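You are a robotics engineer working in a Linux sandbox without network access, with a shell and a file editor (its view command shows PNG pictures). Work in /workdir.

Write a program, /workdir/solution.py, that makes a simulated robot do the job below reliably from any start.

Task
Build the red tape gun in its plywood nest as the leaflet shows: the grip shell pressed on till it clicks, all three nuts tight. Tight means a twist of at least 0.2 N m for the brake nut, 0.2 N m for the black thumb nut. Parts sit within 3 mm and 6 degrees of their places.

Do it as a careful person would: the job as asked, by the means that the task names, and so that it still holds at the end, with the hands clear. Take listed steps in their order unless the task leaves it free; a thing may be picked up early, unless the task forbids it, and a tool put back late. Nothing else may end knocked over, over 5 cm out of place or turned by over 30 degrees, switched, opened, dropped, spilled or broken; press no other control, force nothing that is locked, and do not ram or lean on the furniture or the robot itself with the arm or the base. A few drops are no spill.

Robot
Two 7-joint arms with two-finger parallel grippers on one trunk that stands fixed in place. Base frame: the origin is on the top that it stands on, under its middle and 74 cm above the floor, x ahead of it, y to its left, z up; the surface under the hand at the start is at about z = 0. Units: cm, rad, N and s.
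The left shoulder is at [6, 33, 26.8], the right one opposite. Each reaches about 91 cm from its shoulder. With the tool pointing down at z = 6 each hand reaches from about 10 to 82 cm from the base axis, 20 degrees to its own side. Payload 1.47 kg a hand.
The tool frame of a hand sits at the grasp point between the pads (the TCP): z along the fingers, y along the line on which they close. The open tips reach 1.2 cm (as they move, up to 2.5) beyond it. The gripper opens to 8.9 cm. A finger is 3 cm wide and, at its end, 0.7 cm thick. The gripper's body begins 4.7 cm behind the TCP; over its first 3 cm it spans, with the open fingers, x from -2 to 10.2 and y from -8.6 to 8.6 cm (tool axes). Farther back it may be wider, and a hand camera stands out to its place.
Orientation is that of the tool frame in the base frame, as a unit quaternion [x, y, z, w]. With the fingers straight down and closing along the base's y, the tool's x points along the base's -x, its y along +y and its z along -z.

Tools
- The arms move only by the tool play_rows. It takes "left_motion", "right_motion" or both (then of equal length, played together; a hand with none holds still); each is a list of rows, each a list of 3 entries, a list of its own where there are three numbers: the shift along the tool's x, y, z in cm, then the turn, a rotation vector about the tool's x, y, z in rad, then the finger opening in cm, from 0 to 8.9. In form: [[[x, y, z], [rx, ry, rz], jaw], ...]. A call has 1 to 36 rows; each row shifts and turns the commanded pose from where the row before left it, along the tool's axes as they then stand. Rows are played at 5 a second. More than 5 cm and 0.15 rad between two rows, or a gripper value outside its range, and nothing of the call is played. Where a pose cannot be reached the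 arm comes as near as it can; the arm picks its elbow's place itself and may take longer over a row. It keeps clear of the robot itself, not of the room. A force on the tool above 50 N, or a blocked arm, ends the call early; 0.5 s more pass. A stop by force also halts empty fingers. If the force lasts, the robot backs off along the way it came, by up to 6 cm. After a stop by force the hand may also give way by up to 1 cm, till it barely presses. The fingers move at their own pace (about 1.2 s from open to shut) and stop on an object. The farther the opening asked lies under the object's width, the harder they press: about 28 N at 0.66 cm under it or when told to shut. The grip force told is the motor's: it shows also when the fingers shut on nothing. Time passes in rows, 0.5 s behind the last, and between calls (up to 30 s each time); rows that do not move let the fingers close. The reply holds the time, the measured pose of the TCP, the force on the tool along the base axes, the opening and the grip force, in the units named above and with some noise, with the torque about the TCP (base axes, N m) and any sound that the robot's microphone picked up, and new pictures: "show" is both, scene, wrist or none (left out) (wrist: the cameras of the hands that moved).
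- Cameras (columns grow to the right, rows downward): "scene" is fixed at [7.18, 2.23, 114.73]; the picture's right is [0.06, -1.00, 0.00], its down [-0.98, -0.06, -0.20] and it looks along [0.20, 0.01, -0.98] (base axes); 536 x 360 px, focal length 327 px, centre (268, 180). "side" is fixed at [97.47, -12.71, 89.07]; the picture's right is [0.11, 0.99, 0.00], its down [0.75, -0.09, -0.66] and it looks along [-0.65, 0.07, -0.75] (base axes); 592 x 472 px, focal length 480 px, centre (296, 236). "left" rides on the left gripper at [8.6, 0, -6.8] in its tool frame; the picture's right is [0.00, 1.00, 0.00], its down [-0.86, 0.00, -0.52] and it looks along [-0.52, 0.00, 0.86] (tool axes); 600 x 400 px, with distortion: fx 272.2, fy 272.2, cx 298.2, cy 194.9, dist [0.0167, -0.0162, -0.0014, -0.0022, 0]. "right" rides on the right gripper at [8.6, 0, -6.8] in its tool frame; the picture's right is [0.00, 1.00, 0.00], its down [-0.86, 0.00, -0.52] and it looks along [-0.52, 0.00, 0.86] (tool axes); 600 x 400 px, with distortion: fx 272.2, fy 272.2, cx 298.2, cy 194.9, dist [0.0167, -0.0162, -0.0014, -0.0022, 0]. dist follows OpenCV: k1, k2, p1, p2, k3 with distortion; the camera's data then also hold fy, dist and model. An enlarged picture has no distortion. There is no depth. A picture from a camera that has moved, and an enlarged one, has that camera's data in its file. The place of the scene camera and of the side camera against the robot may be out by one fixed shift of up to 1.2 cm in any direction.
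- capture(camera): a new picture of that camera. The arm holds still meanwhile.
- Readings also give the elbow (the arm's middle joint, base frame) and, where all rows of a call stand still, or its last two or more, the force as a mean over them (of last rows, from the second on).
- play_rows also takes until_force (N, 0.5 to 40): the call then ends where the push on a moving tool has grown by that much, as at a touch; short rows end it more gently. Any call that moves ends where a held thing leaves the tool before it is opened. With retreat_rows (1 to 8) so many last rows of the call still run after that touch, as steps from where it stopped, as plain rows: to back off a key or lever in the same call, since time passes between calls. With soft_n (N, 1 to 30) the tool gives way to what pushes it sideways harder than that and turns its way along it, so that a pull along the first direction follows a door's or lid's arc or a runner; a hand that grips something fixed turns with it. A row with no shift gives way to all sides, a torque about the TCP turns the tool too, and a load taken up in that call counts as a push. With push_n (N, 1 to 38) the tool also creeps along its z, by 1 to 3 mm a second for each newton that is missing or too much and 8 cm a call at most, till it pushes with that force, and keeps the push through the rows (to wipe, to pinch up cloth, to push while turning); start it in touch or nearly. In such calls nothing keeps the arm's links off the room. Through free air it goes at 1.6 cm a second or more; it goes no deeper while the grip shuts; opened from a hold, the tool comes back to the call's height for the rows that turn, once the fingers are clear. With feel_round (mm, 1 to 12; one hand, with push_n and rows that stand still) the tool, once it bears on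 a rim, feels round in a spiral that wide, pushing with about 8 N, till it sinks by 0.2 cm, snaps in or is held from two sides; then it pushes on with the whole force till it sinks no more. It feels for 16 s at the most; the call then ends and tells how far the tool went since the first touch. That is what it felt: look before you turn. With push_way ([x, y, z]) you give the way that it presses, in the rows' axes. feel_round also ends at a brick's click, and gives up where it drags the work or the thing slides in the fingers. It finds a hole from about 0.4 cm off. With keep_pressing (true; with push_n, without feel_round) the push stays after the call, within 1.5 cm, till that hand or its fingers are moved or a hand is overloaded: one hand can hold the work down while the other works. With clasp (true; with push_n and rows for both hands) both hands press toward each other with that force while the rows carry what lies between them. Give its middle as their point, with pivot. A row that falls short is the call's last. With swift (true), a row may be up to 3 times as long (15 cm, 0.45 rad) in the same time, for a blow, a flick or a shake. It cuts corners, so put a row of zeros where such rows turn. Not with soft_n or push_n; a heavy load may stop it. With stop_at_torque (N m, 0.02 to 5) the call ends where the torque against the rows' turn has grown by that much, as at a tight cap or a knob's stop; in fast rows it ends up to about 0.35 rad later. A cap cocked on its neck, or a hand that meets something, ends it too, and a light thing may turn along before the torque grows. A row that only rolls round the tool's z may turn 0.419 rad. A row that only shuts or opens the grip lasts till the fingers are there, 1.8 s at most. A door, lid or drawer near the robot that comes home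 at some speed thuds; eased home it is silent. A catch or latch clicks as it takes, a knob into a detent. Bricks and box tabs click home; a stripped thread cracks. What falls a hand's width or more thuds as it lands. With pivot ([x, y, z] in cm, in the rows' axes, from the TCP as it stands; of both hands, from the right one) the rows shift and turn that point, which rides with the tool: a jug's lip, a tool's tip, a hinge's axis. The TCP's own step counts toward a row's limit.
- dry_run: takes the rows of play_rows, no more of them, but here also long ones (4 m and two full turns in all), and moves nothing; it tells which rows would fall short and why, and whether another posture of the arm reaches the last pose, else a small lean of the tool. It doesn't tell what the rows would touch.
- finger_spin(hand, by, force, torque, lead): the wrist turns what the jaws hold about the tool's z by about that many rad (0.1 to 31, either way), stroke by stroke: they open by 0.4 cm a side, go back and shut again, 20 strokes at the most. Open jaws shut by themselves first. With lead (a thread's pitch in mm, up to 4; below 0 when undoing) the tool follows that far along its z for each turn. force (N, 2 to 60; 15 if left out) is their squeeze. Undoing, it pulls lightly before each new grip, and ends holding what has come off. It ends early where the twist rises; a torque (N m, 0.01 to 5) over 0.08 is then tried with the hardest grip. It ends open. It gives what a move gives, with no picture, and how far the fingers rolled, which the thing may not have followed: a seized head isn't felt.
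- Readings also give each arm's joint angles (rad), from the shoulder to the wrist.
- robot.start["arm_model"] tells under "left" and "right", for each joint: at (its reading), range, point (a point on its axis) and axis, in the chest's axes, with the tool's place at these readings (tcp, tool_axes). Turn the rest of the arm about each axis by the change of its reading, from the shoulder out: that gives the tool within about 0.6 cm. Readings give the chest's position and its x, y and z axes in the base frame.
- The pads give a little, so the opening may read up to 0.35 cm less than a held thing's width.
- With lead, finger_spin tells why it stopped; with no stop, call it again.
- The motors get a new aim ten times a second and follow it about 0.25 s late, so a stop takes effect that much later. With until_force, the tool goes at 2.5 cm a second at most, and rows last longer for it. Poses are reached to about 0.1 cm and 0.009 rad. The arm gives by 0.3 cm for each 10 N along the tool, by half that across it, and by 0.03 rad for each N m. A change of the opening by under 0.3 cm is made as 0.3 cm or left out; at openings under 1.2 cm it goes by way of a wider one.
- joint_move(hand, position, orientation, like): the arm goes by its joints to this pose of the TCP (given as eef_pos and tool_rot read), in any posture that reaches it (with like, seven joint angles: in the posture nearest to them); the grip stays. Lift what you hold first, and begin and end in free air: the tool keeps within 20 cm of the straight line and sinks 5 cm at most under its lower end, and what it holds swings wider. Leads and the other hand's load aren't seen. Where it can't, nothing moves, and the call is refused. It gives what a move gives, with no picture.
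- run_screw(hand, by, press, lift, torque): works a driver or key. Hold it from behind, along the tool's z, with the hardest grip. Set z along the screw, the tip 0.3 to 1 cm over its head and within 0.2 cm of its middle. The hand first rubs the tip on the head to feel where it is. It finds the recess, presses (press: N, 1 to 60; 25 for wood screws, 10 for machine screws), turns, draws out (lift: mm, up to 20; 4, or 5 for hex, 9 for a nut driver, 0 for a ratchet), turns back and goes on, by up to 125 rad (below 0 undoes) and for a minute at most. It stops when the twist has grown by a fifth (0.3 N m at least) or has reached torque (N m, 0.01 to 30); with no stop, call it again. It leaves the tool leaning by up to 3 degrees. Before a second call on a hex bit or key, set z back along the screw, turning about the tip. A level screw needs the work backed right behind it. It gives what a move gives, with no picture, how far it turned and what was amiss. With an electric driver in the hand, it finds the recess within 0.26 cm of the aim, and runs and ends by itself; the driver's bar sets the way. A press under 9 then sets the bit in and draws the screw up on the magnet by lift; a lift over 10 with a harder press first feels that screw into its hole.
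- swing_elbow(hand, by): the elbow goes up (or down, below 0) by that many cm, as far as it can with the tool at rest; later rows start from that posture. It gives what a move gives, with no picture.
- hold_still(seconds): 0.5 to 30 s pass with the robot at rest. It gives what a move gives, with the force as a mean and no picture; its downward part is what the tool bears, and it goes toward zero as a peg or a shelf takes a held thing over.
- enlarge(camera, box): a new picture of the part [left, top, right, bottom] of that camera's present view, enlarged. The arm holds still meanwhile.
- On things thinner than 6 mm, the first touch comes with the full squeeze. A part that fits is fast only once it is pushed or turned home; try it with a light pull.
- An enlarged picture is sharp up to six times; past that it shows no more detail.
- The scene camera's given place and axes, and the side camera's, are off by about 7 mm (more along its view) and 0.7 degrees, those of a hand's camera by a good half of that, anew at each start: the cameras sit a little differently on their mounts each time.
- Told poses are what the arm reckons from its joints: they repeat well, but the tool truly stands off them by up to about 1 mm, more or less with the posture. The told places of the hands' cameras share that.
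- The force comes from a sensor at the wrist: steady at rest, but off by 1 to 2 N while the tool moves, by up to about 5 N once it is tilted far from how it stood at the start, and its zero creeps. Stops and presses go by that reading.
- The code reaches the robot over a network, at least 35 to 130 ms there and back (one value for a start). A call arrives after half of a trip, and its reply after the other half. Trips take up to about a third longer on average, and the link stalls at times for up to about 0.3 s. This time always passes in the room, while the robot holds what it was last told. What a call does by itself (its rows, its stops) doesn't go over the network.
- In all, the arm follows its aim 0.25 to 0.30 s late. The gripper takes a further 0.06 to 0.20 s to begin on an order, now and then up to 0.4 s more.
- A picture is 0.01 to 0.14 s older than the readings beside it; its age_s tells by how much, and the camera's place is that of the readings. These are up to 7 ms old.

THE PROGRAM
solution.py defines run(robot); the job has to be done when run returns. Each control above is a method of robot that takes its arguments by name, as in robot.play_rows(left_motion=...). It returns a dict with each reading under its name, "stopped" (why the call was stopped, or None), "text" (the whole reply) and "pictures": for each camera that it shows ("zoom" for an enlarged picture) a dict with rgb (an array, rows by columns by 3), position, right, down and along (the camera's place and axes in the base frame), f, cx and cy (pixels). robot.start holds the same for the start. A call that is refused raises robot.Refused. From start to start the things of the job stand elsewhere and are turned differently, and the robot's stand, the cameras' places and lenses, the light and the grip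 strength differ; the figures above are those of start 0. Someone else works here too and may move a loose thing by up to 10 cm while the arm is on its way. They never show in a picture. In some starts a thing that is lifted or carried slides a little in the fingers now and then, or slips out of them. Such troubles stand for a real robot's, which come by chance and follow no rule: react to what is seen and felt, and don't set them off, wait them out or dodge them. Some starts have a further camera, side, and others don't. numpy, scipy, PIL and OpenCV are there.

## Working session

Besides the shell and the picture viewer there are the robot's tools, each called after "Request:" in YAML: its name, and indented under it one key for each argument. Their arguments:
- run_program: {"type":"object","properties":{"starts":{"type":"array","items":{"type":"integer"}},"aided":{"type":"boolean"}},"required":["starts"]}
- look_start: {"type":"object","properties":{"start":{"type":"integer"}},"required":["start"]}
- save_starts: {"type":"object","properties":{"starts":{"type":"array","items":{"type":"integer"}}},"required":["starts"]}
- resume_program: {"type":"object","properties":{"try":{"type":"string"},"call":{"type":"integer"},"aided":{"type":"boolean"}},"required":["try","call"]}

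Start 0 reads:
t: 0.0
left_eef_pos: [37.61, 10.93, 30.31]
left_tool_rot: [0.0, 1.0, 0.0, 0.0]
left_force: [0.0, 0.0, 0.0]
left_torque: [0.0, 0.0, 0.0]
left_gripper_width: 8.88
left_grip_force: 0.0
left_joint angles: [1.04, -0.344, -0.368, 2.145, -0.126, 1.319, -2.417]
left_elbow: [4.99, 38.5, 56.01]
right_eef_pos: [40.96, -21.55, 30.67]
right_tool_rot: [0.001, 1.0, 0.0, 0.001]
right_force: [0.0, 0.0, 0.0]
right_torque: [0.0, 0.0, 0.0]
right_gripper_width: 8.88
right_grip_force: 0.0
right_joint angles: [1.375, -0.611, -0.808, 2.166, -0.433, 1.438, -2.414]
right_elbow: [6.98, -47.31, 52.91]
chest position: [0.0, 0.01, 26.8]
chest axes: [[1.0, -0.0002, 0.0], [0.0002, 1.0, 0.0], [0.0, 0.0, 1.0]]
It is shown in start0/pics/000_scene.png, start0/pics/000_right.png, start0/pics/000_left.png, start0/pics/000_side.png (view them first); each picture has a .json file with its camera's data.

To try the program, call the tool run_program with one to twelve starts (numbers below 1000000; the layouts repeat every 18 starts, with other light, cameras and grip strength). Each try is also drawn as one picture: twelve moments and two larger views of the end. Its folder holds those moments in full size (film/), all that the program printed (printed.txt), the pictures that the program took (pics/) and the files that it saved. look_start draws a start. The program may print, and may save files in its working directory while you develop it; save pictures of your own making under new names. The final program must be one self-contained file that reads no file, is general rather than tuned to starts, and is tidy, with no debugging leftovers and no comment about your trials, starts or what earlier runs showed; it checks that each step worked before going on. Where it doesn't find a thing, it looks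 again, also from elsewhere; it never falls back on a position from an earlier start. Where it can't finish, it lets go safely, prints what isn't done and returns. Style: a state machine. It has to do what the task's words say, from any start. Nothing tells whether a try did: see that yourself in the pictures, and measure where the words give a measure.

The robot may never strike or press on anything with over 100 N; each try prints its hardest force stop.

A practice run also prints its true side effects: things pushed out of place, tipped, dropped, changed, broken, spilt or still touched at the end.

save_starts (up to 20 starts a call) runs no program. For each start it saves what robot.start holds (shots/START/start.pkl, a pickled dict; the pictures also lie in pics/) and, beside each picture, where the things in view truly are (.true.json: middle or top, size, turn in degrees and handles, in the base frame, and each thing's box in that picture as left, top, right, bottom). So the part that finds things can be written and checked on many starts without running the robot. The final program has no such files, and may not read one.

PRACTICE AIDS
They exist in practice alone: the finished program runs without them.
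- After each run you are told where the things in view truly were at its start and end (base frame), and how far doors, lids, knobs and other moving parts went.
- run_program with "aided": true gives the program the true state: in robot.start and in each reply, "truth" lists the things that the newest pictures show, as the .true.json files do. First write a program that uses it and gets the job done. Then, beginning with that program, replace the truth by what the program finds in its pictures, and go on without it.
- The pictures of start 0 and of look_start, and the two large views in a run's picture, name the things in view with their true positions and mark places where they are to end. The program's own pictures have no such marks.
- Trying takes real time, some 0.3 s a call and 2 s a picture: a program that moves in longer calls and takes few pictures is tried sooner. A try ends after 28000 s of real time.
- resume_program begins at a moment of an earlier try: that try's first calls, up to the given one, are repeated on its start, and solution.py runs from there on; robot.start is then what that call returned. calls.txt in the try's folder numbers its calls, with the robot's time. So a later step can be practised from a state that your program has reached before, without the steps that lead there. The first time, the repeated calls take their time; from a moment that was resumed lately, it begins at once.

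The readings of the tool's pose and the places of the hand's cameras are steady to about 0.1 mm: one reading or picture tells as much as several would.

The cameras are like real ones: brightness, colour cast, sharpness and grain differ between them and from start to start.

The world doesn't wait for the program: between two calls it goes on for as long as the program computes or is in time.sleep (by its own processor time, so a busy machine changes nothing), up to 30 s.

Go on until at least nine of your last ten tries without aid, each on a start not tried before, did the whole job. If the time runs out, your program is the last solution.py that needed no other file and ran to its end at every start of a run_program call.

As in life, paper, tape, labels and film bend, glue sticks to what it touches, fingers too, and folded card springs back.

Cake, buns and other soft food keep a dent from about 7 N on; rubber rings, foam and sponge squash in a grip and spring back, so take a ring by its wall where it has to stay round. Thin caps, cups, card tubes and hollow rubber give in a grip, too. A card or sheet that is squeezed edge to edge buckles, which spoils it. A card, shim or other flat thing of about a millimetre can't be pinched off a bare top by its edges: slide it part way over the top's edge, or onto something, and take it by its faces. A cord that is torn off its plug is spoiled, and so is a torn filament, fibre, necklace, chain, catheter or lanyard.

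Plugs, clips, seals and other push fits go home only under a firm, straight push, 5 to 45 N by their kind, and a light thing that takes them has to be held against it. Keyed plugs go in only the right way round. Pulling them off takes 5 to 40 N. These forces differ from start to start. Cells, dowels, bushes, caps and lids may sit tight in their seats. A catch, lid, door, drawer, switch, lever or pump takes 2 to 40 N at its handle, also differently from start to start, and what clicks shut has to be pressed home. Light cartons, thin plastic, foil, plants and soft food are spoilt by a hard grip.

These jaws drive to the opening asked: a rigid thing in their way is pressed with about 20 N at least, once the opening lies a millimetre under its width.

```bash
cd /workdir; ls -laR . | head -60; nproc; free -g; python3 --version; python3 -c "import cv2, scipy, numpy; print(cv2.__version__, scipy.__version__, numpy.__version__)"; pip list 2>/dev/null
```

```text
.:
total 16
drwxr-xr-x  4 agent agent 4096 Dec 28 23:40 .
drwxr-xr-x 22 root  root  4096 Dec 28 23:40 ..
drwxr-xr-x  2 agent agent 4096 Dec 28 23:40 pics
drwxr-xr-x  3 agent agent 4096 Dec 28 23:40 start0

./pics:
total 8
drwxr-xr-x 2 agent agent 4096 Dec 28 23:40 .
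drwxr-xr-x 4 agent agent 4096 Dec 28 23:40 ..

./start0:
total 12
drwxr-xr-x 3 agent agent 4096 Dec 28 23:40 .
drwxr-xr-x 4 agent agent 4096 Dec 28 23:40 ..
drwxr-xr-x 2 agent agent 4096 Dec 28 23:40 pics

./start0/pics:
total 1340
drwxr-xr-x 2 agent agent   4096 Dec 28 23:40 .
drwxr-xr-x 3 agent agent   4096 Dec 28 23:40 ..
-rw-r--r-- 1 agent agent    269 Jan  1  1970 000_left.json
-rw-r--r-- 1 agent agent 325954 Jan  1  1970 000_left.png
-rw-r--r-- 1 agent agent    274 Jan  1  1970 000_right.json
-rw-r--r-- 1 agent agent 302268 Jan  1  1970 000_right.png
-rw-r--r-- 1 agent agent    194 Jan  1  1970 000_scene.json
-rw-r--r-- 1 agent agent 315926 Jan  1  1970 000_scene.png
-rw-r--r-- 1 agent agent    194 Jan  1  1970 000_side.json
-rw-r--r-- 1 agent agent 393753 Jan  1  1970 000_side.png
2
               total        used        free      shared  buff/cache   available
Mem:               3           0           3           0           0           3
Swap:              0           0           0
Python 3.13.15
4.12.0 1.16.1 2.3.5
```

View /workdir/start0/pics/000_scene.png

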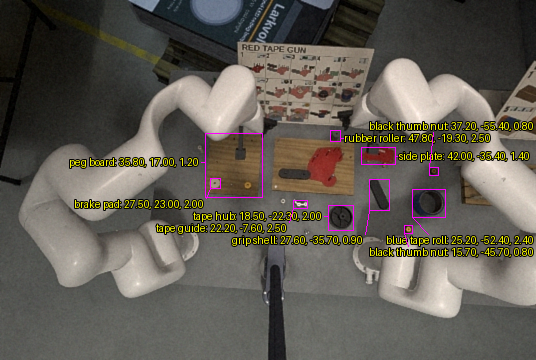

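View /workdir/start0/pics/000_right.png

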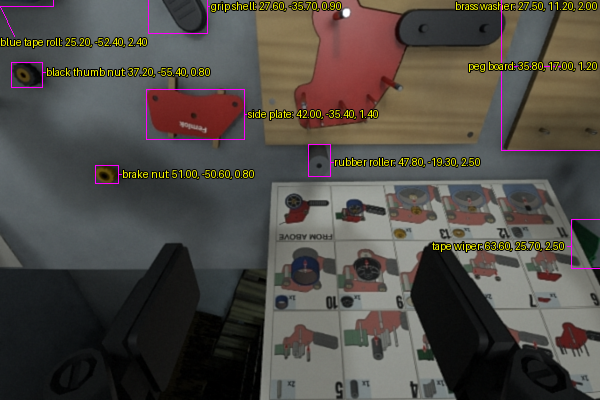

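View /workdir/start0/pics/000_left.png

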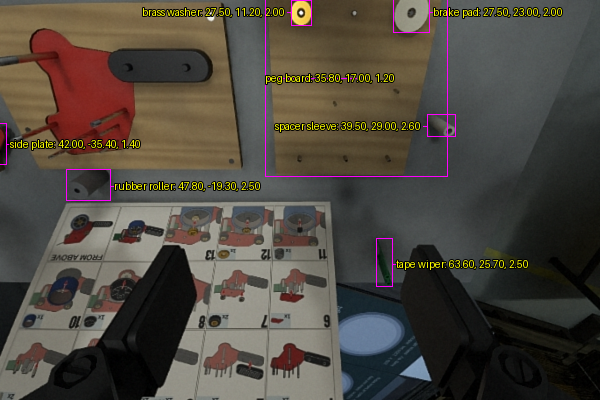

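View /workdir/start0/pics/000_side.png

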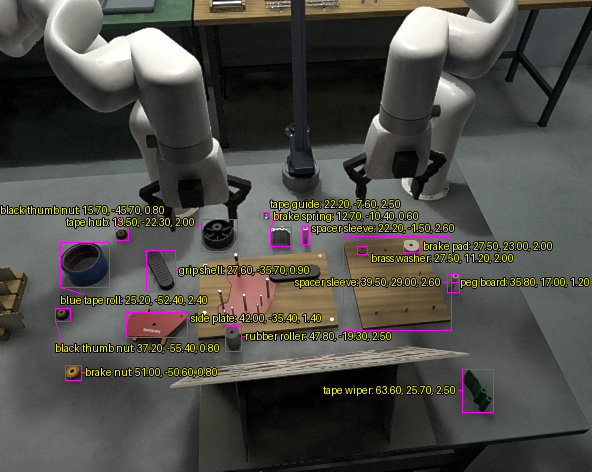

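Request:
save_starts:
  starts: [0,1,2,3,4,5,6,7,8,9,10,11,12,13,14,15,16,17]

```text
shots/0: start.pkl, pics/000_scene.true.json, pics/000_right.true.json, pics/000_left.true.json, pics/000_side.true.json
shots/1: start.pkl, pics/000_scene.true.json, pics/000_right.true.json, pics/000_left.true.json, pics/000_side.true.json
shots/2: start.pkl, pics/000_scene.true.json, pics/000_right.true.json, pics/000_left.true.json, pics/000_side.true.json
shots/3: start.pkl, pics/000_scene.true.json, pics/000_right.true.json, pics/000_left.true.json, pics/000_side.true.json
shots/4: start.pkl, pics/000_scene.true.json, pics/000_right.true.json, pics/000_left.true.json, pics/000_side.true.json
shots/5: start.pkl, pics/000_scene.true.json, pics/000_right.true.json, pics/000_left.true.json, pics/000_side.true.json
shots/6: start.pkl, pics/000_scene.true.json, pics/000_right.true.json, pics/000_left.true.json, pics/000_side.true.json
shots/7: start.pkl, pics/000_scene.true.json, pics/000_right.true.json, pics/000_left.true.json, pics/000_side.true.json
shots/8: start.pkl, pics/000_scene.true.json, pics/000_right.true.json, pics/000_left.true.json, pics/000_side.true.json
shots/9: start.pkl, pics/000_scene.true.json, pics/000_right.true.json, pics/000_left.true.json, pics/000_side.true.json
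shots/10: start.pkl, pics/000_scene.true.json, pics/000_right.true.json, pics/000_left.true.json, pics/000_side.true.json
shots/11: start.pkl, pics/000_scene.true.json, pics/000_right.true.json, pics/000_left.true.json, pics/000_side.true.json
shots/12: start.pkl, pics/000_scene.true.json, pics/000_right.true.json, pics/000_left.true.json, pics/000_side.true.json
shots/13: start.pkl, pics/000_scene.true.json, pics/000_right.true.json, pics/000_left.true.json, pics/000_side.true.json
shots/14: start.pkl, pics/000_scene.true.json, pics/000_right.true.json, pics/000_left.true.json, pics/000_side.true.json
shots/15: start.pkl, pics/000_scene.true.json, pics/000_right.true.json, pics/000_left.true.json, pics/000_side.true.json
shots/16: start.pkl, pics/000_scene.true.json, pics/000_right.true.json, pics/000_left.true.json, pics/000_side.true.json
shots/17: start.pkl, pics/000_scene.true.json, pics/000_right.true.json, pics/000_left.true.json, pics/000_side.true.json
```

```bash
cd /workdir; for f in start0/pics/*.json; do echo $f; cat $f; echo; done; ls shots shots/0 shots/0/pics; cat shots/0/pics/*scene*.true.json
```

```text
start0/pics/000_left.json
{"position": [28.9, 10.98, 37.0], "right": [-0.0, 1.0, -0.0006], "down": [0.8565, 0.0003, 0.5161], "along": [0.5161, -0.0004, -0.8565], "f": 272.2, "cx": 298.2, "cy": 194.9, "fy": 272.2, "dist": [0.0167, -0.0162, -0.0014, -0.0022, 0], "model": "radial", "age_s": 0.037}
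start0/pics/000_right.json
{"position": [32.4, -21.57, 37.53], "right": [0.0005, 1.0, -0.0005], "down": [0.8561, -0.0003, 0.5168], "along": [0.5168, -0.0007, -0.8561], "f": 272.2, "cx": 298.2, "cy": 194.9, "fy": 272.2, "dist": [0.0167, -0.0162, -0.0014, -0.0022, 0], "model": "radial", "age_s": 0.036}
start0/pics/000_scene.json
{"position": [7.18, 2.23, 114.73], "right": [0.0572, -0.9984, 0.0], "down": [-0.9781, -0.0561, -0.2006], "along": [0.2003, 0.0115, -0.9797], "f": 327.3, "cx": 268.0, "cy": 180.0, "age_s": 0.089}
start0/pics/000_side.json
{"position": [97.47, -12.71, 89.07], "right": [0.1141, 0.9935, 0.0], "down": [0.7498, -0.0862, -0.656], "along": [-0.6517, 0.0749, -0.7547], "f": 479.6, "cx": 296.0, "cy": 236.0, "age_s": 0.102}
shots:
0
1
10
11
12
13
14
15
16
17
2
3
4
5
6
7
8
9

shots/0:
pics
start.pkl

shots/0/pics:
000_left.json
000_left.png
000_left.true.json
000_right.json
000_right.png
000_right.true.json
000_scene.json
000_scene.png
000_scene.true.json
000_side.json
000_side.png
000_side.true.json
{"time_s": 0.0, "things": [{"name": "brake pad", "centre": [27.5, 23.0, 2.0], "size": [3.6, 3.6, 0.4], "yaw": -90.0, "tilt": 0, "foot_top_z": [1.8, 2.2], "box": [210, 178, 220, 188]}, {"name": "tape hub", "centre": [18.5, -22.3, 2.0], "size": [8.6, 8.6, 4.0], "yaw": 118.0, "tilt": 0, "foot_top_z": [0.0, 4.0], "box": [328, 205, 353, 230]}, {"name": "blue tape roll", "centre": [25.2, -52.4, 2.4], "size": [9.3, 9.3, 4.8], "yaw": -86.0, "tilt": 0, "foot_top_z": [0.0, 4.8], "box": [412, 189, 445, 217]}, {"name": "brake spring", "centre": [12.7, -10.4, 0.6], "size": [1.4, 1.4, 1.2], "yaw": 148.0, "tilt": 0, "foot_top_z": [0.0, 1.2]}, {"name": "brass washer", "centre": [27.5, 11.2, 2.0], "size": [2.2, 2.2, 0.4], "yaw": -90.0, "tilt": 0, "foot_top_z": [1.8, 2.2]}, {"name":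 "tape guide", "centre": [22.2, -7.6, 2.5], "size": [3.6, 3.7, 5.0], "yaw": 26.0, "tilt": 0, "foot_top_z": [0.0, 5.0], "box": [293, 200, 307, 208]}, {"name": "tape wiper", "centre": [63.6, 25.7, 2.5], "size": [6.4, 2.8, 5.0], "yaw": 176.0, "tilt": 0, "foot_top_z": [0.0, 5.0]}, {"name": "rubber roller", "centre": [47.8, -19.3, 2.5], "size": [2.8, 2.8, 5.0], "yaw": -171.0, "tilt": 0, "foot_top_z": [0.0, 5.0], "box": [330, 130, 340, 141]}, {"name": "spacer sleeve", "centre": [39.5, 29.0, 2.6], "size": [1.3, 1.3, 5.2], "yaw": 145.0, "tilt": 0, "foot_top_z": [0.0, 5.2]}, {"name": "spacer sleeve", "centre": [22.2, -1.5, 2.6], "size": [1.3, 1.3, 5.2], "yaw": -153.0, "tilt": 0, "foot_top_z": [0.0, 5.2]}, {"name": "side plate", "centre": [42.0, -35.4, 1.4], "size": [12.0, 7.2, 0.3], "yaw": -105.0, "tilt": 0, "foot_top_z": [1.2, 1.5], "box": [361, 147, 395, 164]}, {"name": "brake nut", "centre": [51.0, -50.6, 0.8], "size": [2.6, 2.6, 1.5], "yaw": -79.0, "tilt": 0, "foot_top_z": [0.0, 1.5]}, {"name": "black thumb nut", "centre": [37.2, -55.4, 0.8], "size": [2.6, 2.6, 1.5], "yaw": -158.0, "tilt": 0, "foot_top_z": [0.0, 1.5], "box": [429, 167, 438, 175]}, {"name": "black thumb nut", "centre": [15.7, -45.7, 0.8], "size": [2.6, 2.6, 1.5], "yaw": -65.0, "tilt": 0, "foot_top_z": [0.0, 1.5], "box": [404, 225, 412, 233]}, {"name": "grip shell", "centre": [27.6, -35.7, 0.9], "size": [11.6, 3.4, 1.8], "yaw": -155.0, "tilt": 0, "foot_top_z": [0.0, 1.8], "box": [369, 179, 389, 210]}, {"name": "peg board", "centre": [35.8, 17.0, 1.2], "size": [19.0, 23.5, 2.4], "yaw": -90.0, "tilt": 0, "foot_top_z": [0.0, 2.4], "box": [205, 133, 262, 197]}]}
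```

```bash
cd /workdir; cat > show.py <<'E'
import json,glob,sys,pickle
for s in range(18):
    d={}
    for f in sorted(glob.glob(f'shots/{s}/pics/*.true.json')):
        for t in json.load(open(f))['things']:
            d[(t['name'],tuple(t['centre']))]=t
    st=pickle.load(open(f'shots/{s}/start.pkl','rb'))
    print('== start',s, st['left_eef_pos'],st['right_eef_pos'], st.get('chest position'), list(st['pictures']))
    for k in sorted(d):
        t=d[k]; print('  ',t['name'],t['centre'],t['size'],t['yaw'],t['tilt'],{a:b for a,b in t.items() if a not in('name','centre','size','yaw','tilt','box','foot_top_z')})
E
python3 show.py | head -120; python3 -c "
import pickle
st=pickle.load(open('shots/0/start.pkl','rb'))
for k,v in st.items():
    if k!='pictures': print(k,':',v)
for k,v in st['pictures'].items(): print(k,{a:(b if a!='rgb' else b.shape) for a,b in v.items()})
"
```

```text
== start 0 [37.61, 10.93, 30.31] [40.96, -21.55, 30.67] [0.0, 0.01, 26.8] ['scene', 'right', 'left', 'side']
   black thumb nut [15.7, -45.7, 0.8] [2.6, 2.6, 1.5] -65.0 0 {}
   black thumb nut [37.2, -55.4, 0.8] [2.6, 2.6, 1.5] -158.0 0 {}
   blue tape roll [25.2, -52.4, 2.4] [9.3, 9.3, 4.8] -86.0 0 {}
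   brake nut [51.0, -50.6, 0.8] [2.6, 2.6, 1.5] -79.0 0 {}
   brake pad [27.5, 23.0, 2.0] [3.6, 3.6, 0.4] -90.0 0 {}
   brake spring [12.7, -10.4, 0.6] [1.4, 1.4, 1.2] 148.0 0 {}
   brass washer [27.5, 11.2, 2.0] [2.2, 2.2, 0.4] -90.0 0 {}
   grip shell [27.6, -35.7, 0.9] [11.6, 3.4, 1.8] -155.0 0 {}
   peg board [35.8, 17.0, 1.2] [19.0, 23.5, 2.4] -90.0 0 {}
   rubber roller [47.8, -19.3, 2.5] [2.8, 2.8, 5.0] -171.0 0 {}
   side plate [42.0, -35.4, 1.4] [12.0, 7.2, 0.3] -105.0 0 {}
   spacer sleeve [22.2, -1.5, 2.6] [1.3, 1.3, 5.2] -153.0 0 {}
   spacer sleeve [39.5, 29.0, 2.6] [1.3, 1.3, 5.2] 145.0 0 {}
   tape guide [22.2, -7.6, 2.5] [3.6, 3.7, 5.0] 26.0 0 {}
   tape hub [18.5, -22.3, 2.0] [8.6, 8.6, 4.0] 118.0 0 {}
   tape wiper [63.6, 25.7, 2.5] [6.4, 2.8, 5.0] 176.0 0 {}
== start 1 [35.88, 15.71, 32.24] [43.49, -15.74, 26.26] [-0.0, 0.0, 26.81] ['scene', 'right', 'left', 'side']
   black thumb nut [21.9, -34.6, 0.8] [2.6, 2.6, 1.5] -35.0 0 {}
   black thumb nut [47.8, -21.5, 0.8] [2.6, 2.6, 1.5] -60.0 0 {}
   blue tape roll [11.6, -50.3, 2.4] [9.3, 9.3, 4.8] -98.0 0 {}
   brake nut [22.9, -26.6, 0.8] [2.6, 2.6, 1.5] -147.0 0 {}
   brake pad [16.6, 18.2, 2.0] [3.6, 3.6, 0.4] -91.0 0 {}
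   brake spring [43.3, 1.4, 0.6] [1.4, 1.4, 1.2] -105.0 0 {}
   brass washer [16.4, 6.4, 2.0] [2.2, 2.2, 0.4] -91.0 0 {}
   grip shell [33.1, -58.0, 0.9] [11.6, 3.4, 1.8] -81.0 0 {}
   rubber roller [24.8, 2.8, 3.5] [2.8, 2.8, 5.0] -81.0 0 {}
   side plate [44.2, -43.8, 1.4] [12.0, 7.2, 0.3] -96.0 0 {}
   spacer sleeve [39.9, 24.6, 2.6] [1.3, 1.3, 5.2] 43.0 0 {}
   spacer sleeve [41.9, 19.3, 2.6] [1.3, 1.3, 5.2] 94.0 0 {}
   tape guide [30.7, 15.3, 3.5] [3.6, 3.7, 5.0] 130.0 0 {}
   tape gun leaflet [62.3, -11.8, 13.3] [42.0, 19.3, 26.5] -90.0 0 {}
   tape hub [27.0, -44.6, 2.0] [8.6, 8.6, 4.0] 173.0 0 {}
   tape wiper [47.5, 12.1, 2.5] [6.4, 2.8, 5.0] -175.0 0 {}
== start 2 [40.22, 48.5, 33.75] [46.28, 0.52, 29.69] [0.02, 0.01, 26.8] ['scene', 'right', 'left', 'side']
   black thumb nut [23.8, -11.8, 0.8] [2.6, 2.6, 1.5] -27.0 0 {}
   black thumb nut [58.9, -25.3, 0.8] [2.6, 2.6, 1.5] 21.0 0 {}
   blue tape roll [22.6, -35.1, 2.4] [9.3, 9.3, 4.8] -84.0 0 {}
   brake nut [58.6, -20.0, 0.8] [2.6, 2.6, 1.5] -5.0 0 {}
   brake pad [28.7, 36.9, 2.0] [3.6, 3.6, 0.4] -91.0 0 {}
   brake spring [37.2, 30.1, 1.6] [1.4, 1.4, 1.2] 155.0 0 {}
   brass washer [28.4, 25.1, 2.0] [2.2, 2.2, 0.4] -91.0 0 {}
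   grip shell [38.2, -40.8, 0.9] [11.6, 3.4, 1.8] 10.0 0 {}
   rubber roller [21.3, 17.5, 2.5] [2.8, 2.8, 5.0] -70.0 0 {}
   side plate [40.6, -22.9, 1.4] [12.0, 7.2, 0.3] -67.0 0 {}
   spacer sleeve [16.1, 21.8, 2.6] [1.3, 1.3, 5.2] -119.0 0 {}
   spacer sleeve [31.6, 26.6, 3.6] [1.3, 1.3, 5.2] 12.0 0 {}
   tape guide [48.9, 44.9, 2.5] [3.6, 3.7, 5.0] -17.0 0 {}
   tape gun leaflet [60.2, 11.6, 13.3] [42.0, 19.3, 26.5] -90.0 0 {}
   tape hub [24.0, -20.4, 2.0] [8.6, 8.6, 4.0] -94.0 0 {}
   tape wiper [36.4, 21.4, 3.5] [6.4, 2.8, 5.0] 169.0 0 {}
== start 3 [37.83, 10.32, 31.07] [37.9, -26.55, 32.28] [-0.02, -0.01, 26.82] ['scene', 'right', 'left', 'side']
   black thumb nut [41.3, -51.4, 0.8] [2.6, 2.6, 1.5] -97.0 0 {}
   black thumb nut [55.2, -41.9, 0.8] [2.6, 2.6, 1.5] -166.0 0 {}
   blue tape roll [13.4, -49.8, 2.4] [9.3, 9.3, 4.8] -42.0 0 {}
   brake nut [37.8, -36.7, 0.8] [2.6, 2.6, 1.5] -111.0 0 {}
   brake pad [28.2, 15.8, 2.0] [3.6, 3.6, 0.4] -89.0 0 {}
   brake spring [33.5, 12.6, 1.6] [1.4, 1.4, 1.2] -98.0 0 {}
   brass washer [28.5, 4.0, 2.0] [2.2, 2.2, 0.4] -89.0 0 {}
   grip shell [55.4, -54.6, 0.9] [11.6, 3.4, 1.8] 127.0 0 {}
   peg board [36.6, 10.0, 1.2] [19.0, 23.5, 2.4] -89.0 0 {}
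   rubber roller [14.3, 3.7, 2.5] [2.8, 2.8, 5.0] 153.0 0 {}
   side plate [44.7, -40.9, 1.4] [12.0, 7.2, 0.3] -90.0 0 {}
   spacer sleeve [23.3, -8.4, 2.6] [1.3, 1.3, 5.2] 135.0 0 {}
   spacer sleeve [51.0, 7.9, 0.6] [1.3, 1.3, 5.2] 91.0 90 {}
   tape guide [28.8, 24.0, 2.5] [3.6, 3.7, 5.0] -43.0 0 {}
   tape hub [21.3, -19.6, 2.0] [8.6, 8.6, 4.0] 127.0 0 {}
   tape wiper [17.4, -7.7, 2.5] [6.4, 2.8, 5.0] 0.0 0 {}
== start 4 [39.02, 35.68, 28.63] [46.25, -1.69, 28.54] [-0.0, -0.01, 26.8] ['scene', 'right', 'left', 'side']
   black thumb nut [25.0, -30.3, 0.8] [2.6, 2.6, 1.5] -75.0 0 {}
   black thumb nut [57.1, -25.0, 0.8] [2.6, 2.6, 1.5] -102.0 0 {}
   blue tape roll [21.0, -10.1, 2.4] [9.3, 9.3, 4.8] -86.0 0 {}
   brake nut [36.5, -15.2, 0.8] [2.6, 2.6, 1.5] -145.0 0 {}
   brake pad [27.5, 38.0, 2.0] [3.6, 3.6, 0.4] -90.0 0 {}
   brake spring [18.9, 23.3, 0.6] [1.4, 1.4, 1.2] 153.0 0 {}
   brass washer [27.5, 26.2, 2.0] [2.2, 2.2, 0.4] -90.0 0 {}
   grip shell [36.6, -38.4, 0.9] [11.6, 3.4, 1.8] 70.0 0 {}
   rubber roller [30.3, 19.4, 2.5] [2.8, 2.8, 5.0] -25.0 0 {}
   side plate [43.9, -24.5, 1.4] [12.0, 7.2, 0.3] -92.0 0 {}
   spacer sleeve [41.5, 32.2, 3.6] [1.3, 1.3, 5.2] -13.0 0 {}
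   spacer sleeve [49.6, 19.9, 2.6] [1.3, 1.3, 5.2] 53.0 0 {}
   tape guide [16.7, 45.1, 2.5] [3.6, 3.7, 5.0] 69.0 0 {}
   tape gun leaflet [62.0, 3.4, 13.3] [42.0, 19.3, 26.5] -90.0 0 {}
   tape hub [18.2, 11.4, 2.0] [8.6, 8.6, 4.0] 42.0 0 {}
   tape wiper [33.3, 30.8, 3.5] [6.4, 2.8, 5.0] -19.0 0 {}
== start 5 [38.86, 5.01, 32.8] [37.62, -26.9, 33.04] [-0.0, -0.0, 26.81] ['scene', 'right', 'left', 'side']
   black thumb nut [27.2, -41.5, 0.8] [2.6, 2.6, 1.5] -165.0 0 {}
   black thumb nut [33.7, -60.3, 0.8] [2.6, 2.6, 1.5] -117.0 0 {}
   blue tape roll [16.9, -52.2, 2.4] [9.3, 9.3, 4.8] -33.0 0 {}
   brake nut [44.8, -57.5, 0.8] [2.6, 2.6, 1.5] -177.0 0 {}
   brake pad [29.7, 17.8, 2.0] [3.6, 3.6, 0.4] -89.0 0 {}
   brake spring [23.7, 6.0, 0.6] [1.4, 1.4, 1.2] 142.0 180 {}
   brass washer [29.9, 6.0, 2.0] [2.2, 2.2, 0.4] -89.0 0 {}
   grip shell [58.0, -55.4, 0.9] [11.6, 3.4, 1.8] -13.0 0 {}
   peg board [38.1, 12.0, 1.2] [19.0, 23.5, 2.4] -89.0 0 {}
   rubber roller [12.1, 5.9, 2.5] [2.8, 2.8, 5.0] -150.0 0 {}
   side plate [45.7, -40.5, 1.4] [12.0, 7.2, 0.3] -102.0 0 {}
   spacer sleeve [44.2, 8.5, 3.6] [1.3, 1.3, 5.2] -139.0 0 {}
   spacer sleeve [49.4, 9.1, 3.6] [1.3, 1.3, 5.2] -72.0 0 {}
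   tape guide [47.7, 25.2, 2.5] [3.6, 3.7, 5.0] 175.0 0 {}
   tape hub [21.5, -31.8, 2.0] [8.6, 8.6, 4.0] 73.0 0 {}
   tape wiper [9.5, -8.0, 2.5] [6.4, 2.8, 5.0] -111.0 0 {}
== start 6 [43.08, 16.89, 28.02] [54.96, -33.02, 28.03] [-0.0, 0.01, 26.8] ['scene', 'right', 'left', 'side']
   black thumb nut [21.5, -18.4, 0.8] [2.6, 2.6, 1.5] 39.0 0 {}
   black thumb nut [42.1, -55.2, 0.8] [2.6, 2.6, 1.5] 31.0 0 {}
   blue tape roll [21.7, -61.7, 2.4] [9.3, 9.3, 4.8] -30.0 0 {}
   brake nut [49.8, -58.3, 0.8] [2.6, 2.6, 1.5] 50.0 0 {}
   brake pad [28.4, 18.0, 2.0] [3.6, 3.6, 0.4] -97.0 0 {}
   brake spring [45.4, 16.3, 1.6] [1.4, 1.4, 1.2] 0.0 0 {}
   brass washer [27.0, 6.2, 2.0] [2.2, 2.2, 0.4] -97.0 0 {}
   grip shell [60.3, -46.0, 0.9] [11.6, 3.4, 1.8] 77.0 0 {}
   rubber roller [56.7, 23.0, 2.5] [2.8, 2.8, 5.0] -6.0 0 {}
   side plate [44.4, -44.5, 1.4] [12.0, 7.2, 0.3] -96.0 0 {}
   spacer sleeve [12.6, 16.6, 2.6] [1.3, 1.3, 5.2] 10.0 0 {}
   spacer sleeve [42.1, -1.9, 1.8] [1.3, 1.3, 5.2] -137.0 68 {}
   tape guide [14.3, 27.7, 2.5] [3.6, 3.7, 5.0] -4.0 0 {}
   tape gun leaflet [60.1, -12.8, 13.3] [42.0, 19.3, 26.5] -90.0 0 {}
   tape hub [22.8, -36.1, 2.0] [8.6, 8.6, 4.0] 101.0 0 {}
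   tape wiper [45.1, 8.4, 3.5] [6.4, 2.8, 5.0] 52.0 0 {}
== start 7 [37.44, 48.32, 31.3] [38.72, 6.03, 32.18] [0.02, 0.0, 26.78] ['scene', 'right', 'left', 'side']
stopped : None
text : t: 0.0
left_eef_pos: [37.61, 10.93, 30.31]
left_tool_rot: [0.0, 1.0, 0.0, 0.0]
left_force: [0.0, 0.0, 0.0]
left_torque: [0.0, 0.0, 0.0]
left_gripper_width: 8.88
left_grip_force: 0.0
left_joint angles: [1.04, -0.344, -0.368, 2.145, -0.126, 1.319, -2.417]
left_elbow: [4.99, 38.5, 56.01]
right_eef_pos: [40.96, -21.55, 30.67]
right_tool_rot: [0.001, 1.0, 0.0, 0.001]
right_force: [0.0, 0.0, 0.0]
right_torque: [0.0, 0.0, 0.0]
right_gripper_width: 8.88
right_grip_force: 0.0
right_joint angles: [1.375, -0.611, -0.808, 2.166, -0.433, 1.438, -2.414]
right_elbow: [6.98, -47.31, 52.91]
chest position: [0.0, 0.01, 26.8]
chest axes: [[1.0, -0.0002, 0.0], [0.0002, 1.0, 0.0], [0.0, 0.0, 1.0]]
t : 0.0
left_eef_pos : [37.61, 10.93, 30.31]
left_tool_rot : [0.0, 1.0, 0.0, 0.0]
left_force : [0.0, 0.0, 0.0]
left_torque : [0.0, 0.0, 0.0]
left_gripper_width : 8.88
left_grip_force : 0.0
left_joint angles : [1.04, -0.344, -0.368, 2.145, -0.126, 1.319, -2.417]
left_elbow : [4.99, 38.5, 56.01]
right_eef_pos : [40.96, -21.55, 30.67]
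right_tool_rot : [0.001, 1.0, 0.0, 0.001]
right_force : [0.0, 0.0, 0.0]
right_torque : [0.0, 0.0, 0.0]
right_gripper_width : 8.88
right_grip_force : 0.0
right_joint angles : [1.375, -0.611, -0.808, 2.166, -0.433, 1.438, -2.414]
right_elbow : [6.98, -47.31, 52.91]
chest position : [0.0, 0.01, 26.8]
chest axes : [[1.0, -0.0002, 0.0], [0.0002, 1.0, 0.0], [0.0, 0.0, 1.0]]
arm_model : {'left': {'at': [1.04039, -0.34331, -0.36757, 2.14518, -0.12514, 1.31999, -2.41815], 'range': [[-3.05433, 3.05433], [-2.02458, 2.05949], [-3.05433, 3.05433], [-0.05236, 3.15905], [-3.05433, 3.05433], [-1.65806, 3.10669], [-3.05433, 3.05433]], 'point': [[6.0, 33.0, 0.0], [6.0, 33.0, 0.0], [1.01, 41.51, 27.59], [4.97, 38.48, 29.24], [31.9, 15.97, 28.2], [31.9, 15.97, 28.2], [37.6, 10.94, 18.5]], 'axis': [[0.0, 0.0, -1.0], [0.8626, 0.5058, 0.0], [0.1703, -0.2904, -0.9416], [0.6339, 0.7639, -0.121], [-0.7259, 0.6416, 0.2479], [0.6623, 0.7493, 0.0], [-0.0002, 0.0002, 1.0]], 'slides': [False, False, False, False, False, False, False], 'tcp': [37.6, 10.93, 3.52], 'tool_axes': [[-1.0, 0.0004, -0.0002], [0.0004, 1.0, -0.0002], [0.0002, -0.0002, -1.0]]}, 'right': {'at': [1.3748, -0.61139, -0.80844, 2.1663, -0.43319, 1.43867, -2.41431], 'range': [[-3.05433, 3.05433], [-2.02458, 2.05949], [-3.05433, 3.05433], [-0.05236, 3.15905], [-3.05433, 3.05433], [-1.65806, 3.10669], [-3.05433, 3.05433]], 'point': [[6.0, -33.0, 0.0], [6.0, -33.0, 0.0], [2.72, -49.5, 23.99], [7.03, -47.33, 26.08], [35.26, -26.59, 28.56], [35.26, -26.59, 28.56], [40.95, -21.55, 18.87]], 'axis': [[0.0, 0.0, 1.0], [-0.9808, 0.1948, 0.0], [-0.1118, -0.5631, 0.8188], [-0.562, 0.7154, 0.4152], [0.7412, 0.6584, -0.1311], [-0.6642, 0.7476, -0.001], [0.0011, -0.0003, -1.0]], 'slides': [False, False, False, False, False, False, False], 'tcp': [40.97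, -21.55, 3.89], 'tool_axes': [[-1.0, 0.0008, -0.0011], [0.0008, 1.0, -0.0003], [0.0011, -0.0003, -1.0]]}}
scene {'position': array([  7.18,   2.23, 114.73]), 'right': array([ 0.0572, -0.9984,  0.    ]), 'down': array([-0.9781, -0.0561, -0.2006]), 'along': array([ 0.2003,  0.0115, -0.9797]), 'f': 327.3, 'cx': 268.0, 'cy': 180.0, 'age_s': 0.089, 'rgb': (360, 536, 3)}
right {'position': array([ 32.4 , -21.57,  37.53]), 'right': array([ 5.e-04,  1.e+00, -5.e-04]), 'down': array([ 8.561e-01, -3.000e-04,  5.168e-01]), 'along': array([ 5.168e-01, -7.000e-04, -8.561e-01]), 'f': 272.2, 'cx': 298.2, 'cy': 194.9, 'fy': 272.2, 'dist': array([ 0.0167, -0.0162, -0.0014, -0.0022,  0.    ]), 'model': 'radial', 'age_s': 0.036, 'rgb': (400, 600, 3)}
left {'position': array([28.9 , 10.98, 37.  ]), 'right': array([-0.e+00,  1.e+00, -6.e-04]), 'down': array([8.565e-01, 3.000e-04, 5.161e-01]), 'along': array([ 5.161e-01, -4.000e-04, -8.565e-01]), 'f': 272.2, 'cx': 298.2, 'cy': 194.9, 'fy': 272.2, 'dist': array([ 0.0167, -0.0162, -0.0014, -0.0022,  0.    ]), 'model': 'radial', 'age_s': 0.037, 'rgb': (400, 600, 3)}
side {'position': array([ 97.47, -12.71,  89.07]), 'right': array([0.1141, 0.9935, 0.    ]), 'down': array([ 0.7498, -0.0862, -0.656 ]), 'along': array([-0.6517,  0.0749, -0.7547]), 'f': 479.6, 'cx': 296.0, 'cy': 236.0, 'age_s': 0.102, 'rgb': (472, 592, 3)}Traceback (most recent call last):
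  File "/workdir/show.py", line 8, in <module>
    print('== start',s, st['left_eef_pos'],st['right_eef_pos'], st.get('chest position'), list(st['pictures']))
    ~~~~~^^^^^^^^^^^^^^^^^^^^^^^^^^^^^^^^^^^^^^^^^^^^^^^^^^^^^^^^^^^^^^^^^^^^^^^^^^^^^^^^^^^^^^^^^^^^^^^^^^^^^^
BrokenPipeError: [Errno 32] Broken pipe
```

```bash
cd /workdir; python3 -c "
import cv2,numpy as np
ims=[cv2.imread(f'shots/{s}/pics/000_scene.png') for s in range(18)]
print([i.shape for i in ims])
ims=[cv2.resize(i,(536,360)) for i in ims]
for k in range(2):
    a=np.vstack([np.hstack(ims[k*9+r*3:k*9+r*3+3]) for r in range(3)])
    cv2.imwrite(f'pics/scenes{k}.png',a)
"
```

```text
[(360, 536, 3), (360, 536, 3), (360, 536, 3), (360, 536, 3), (360, 536, 3), (360, 536, 3), (360, 536, 3), (360, 536, 3), (360, 536, 3), (360, 536, 3), (360, 536, 3), (360, 536, 3), (360, 536, 3), (360, 536, 3), (360, 536, 3), (360, 536, 3), (360, 536, 3), (360, 536, 3)]
```

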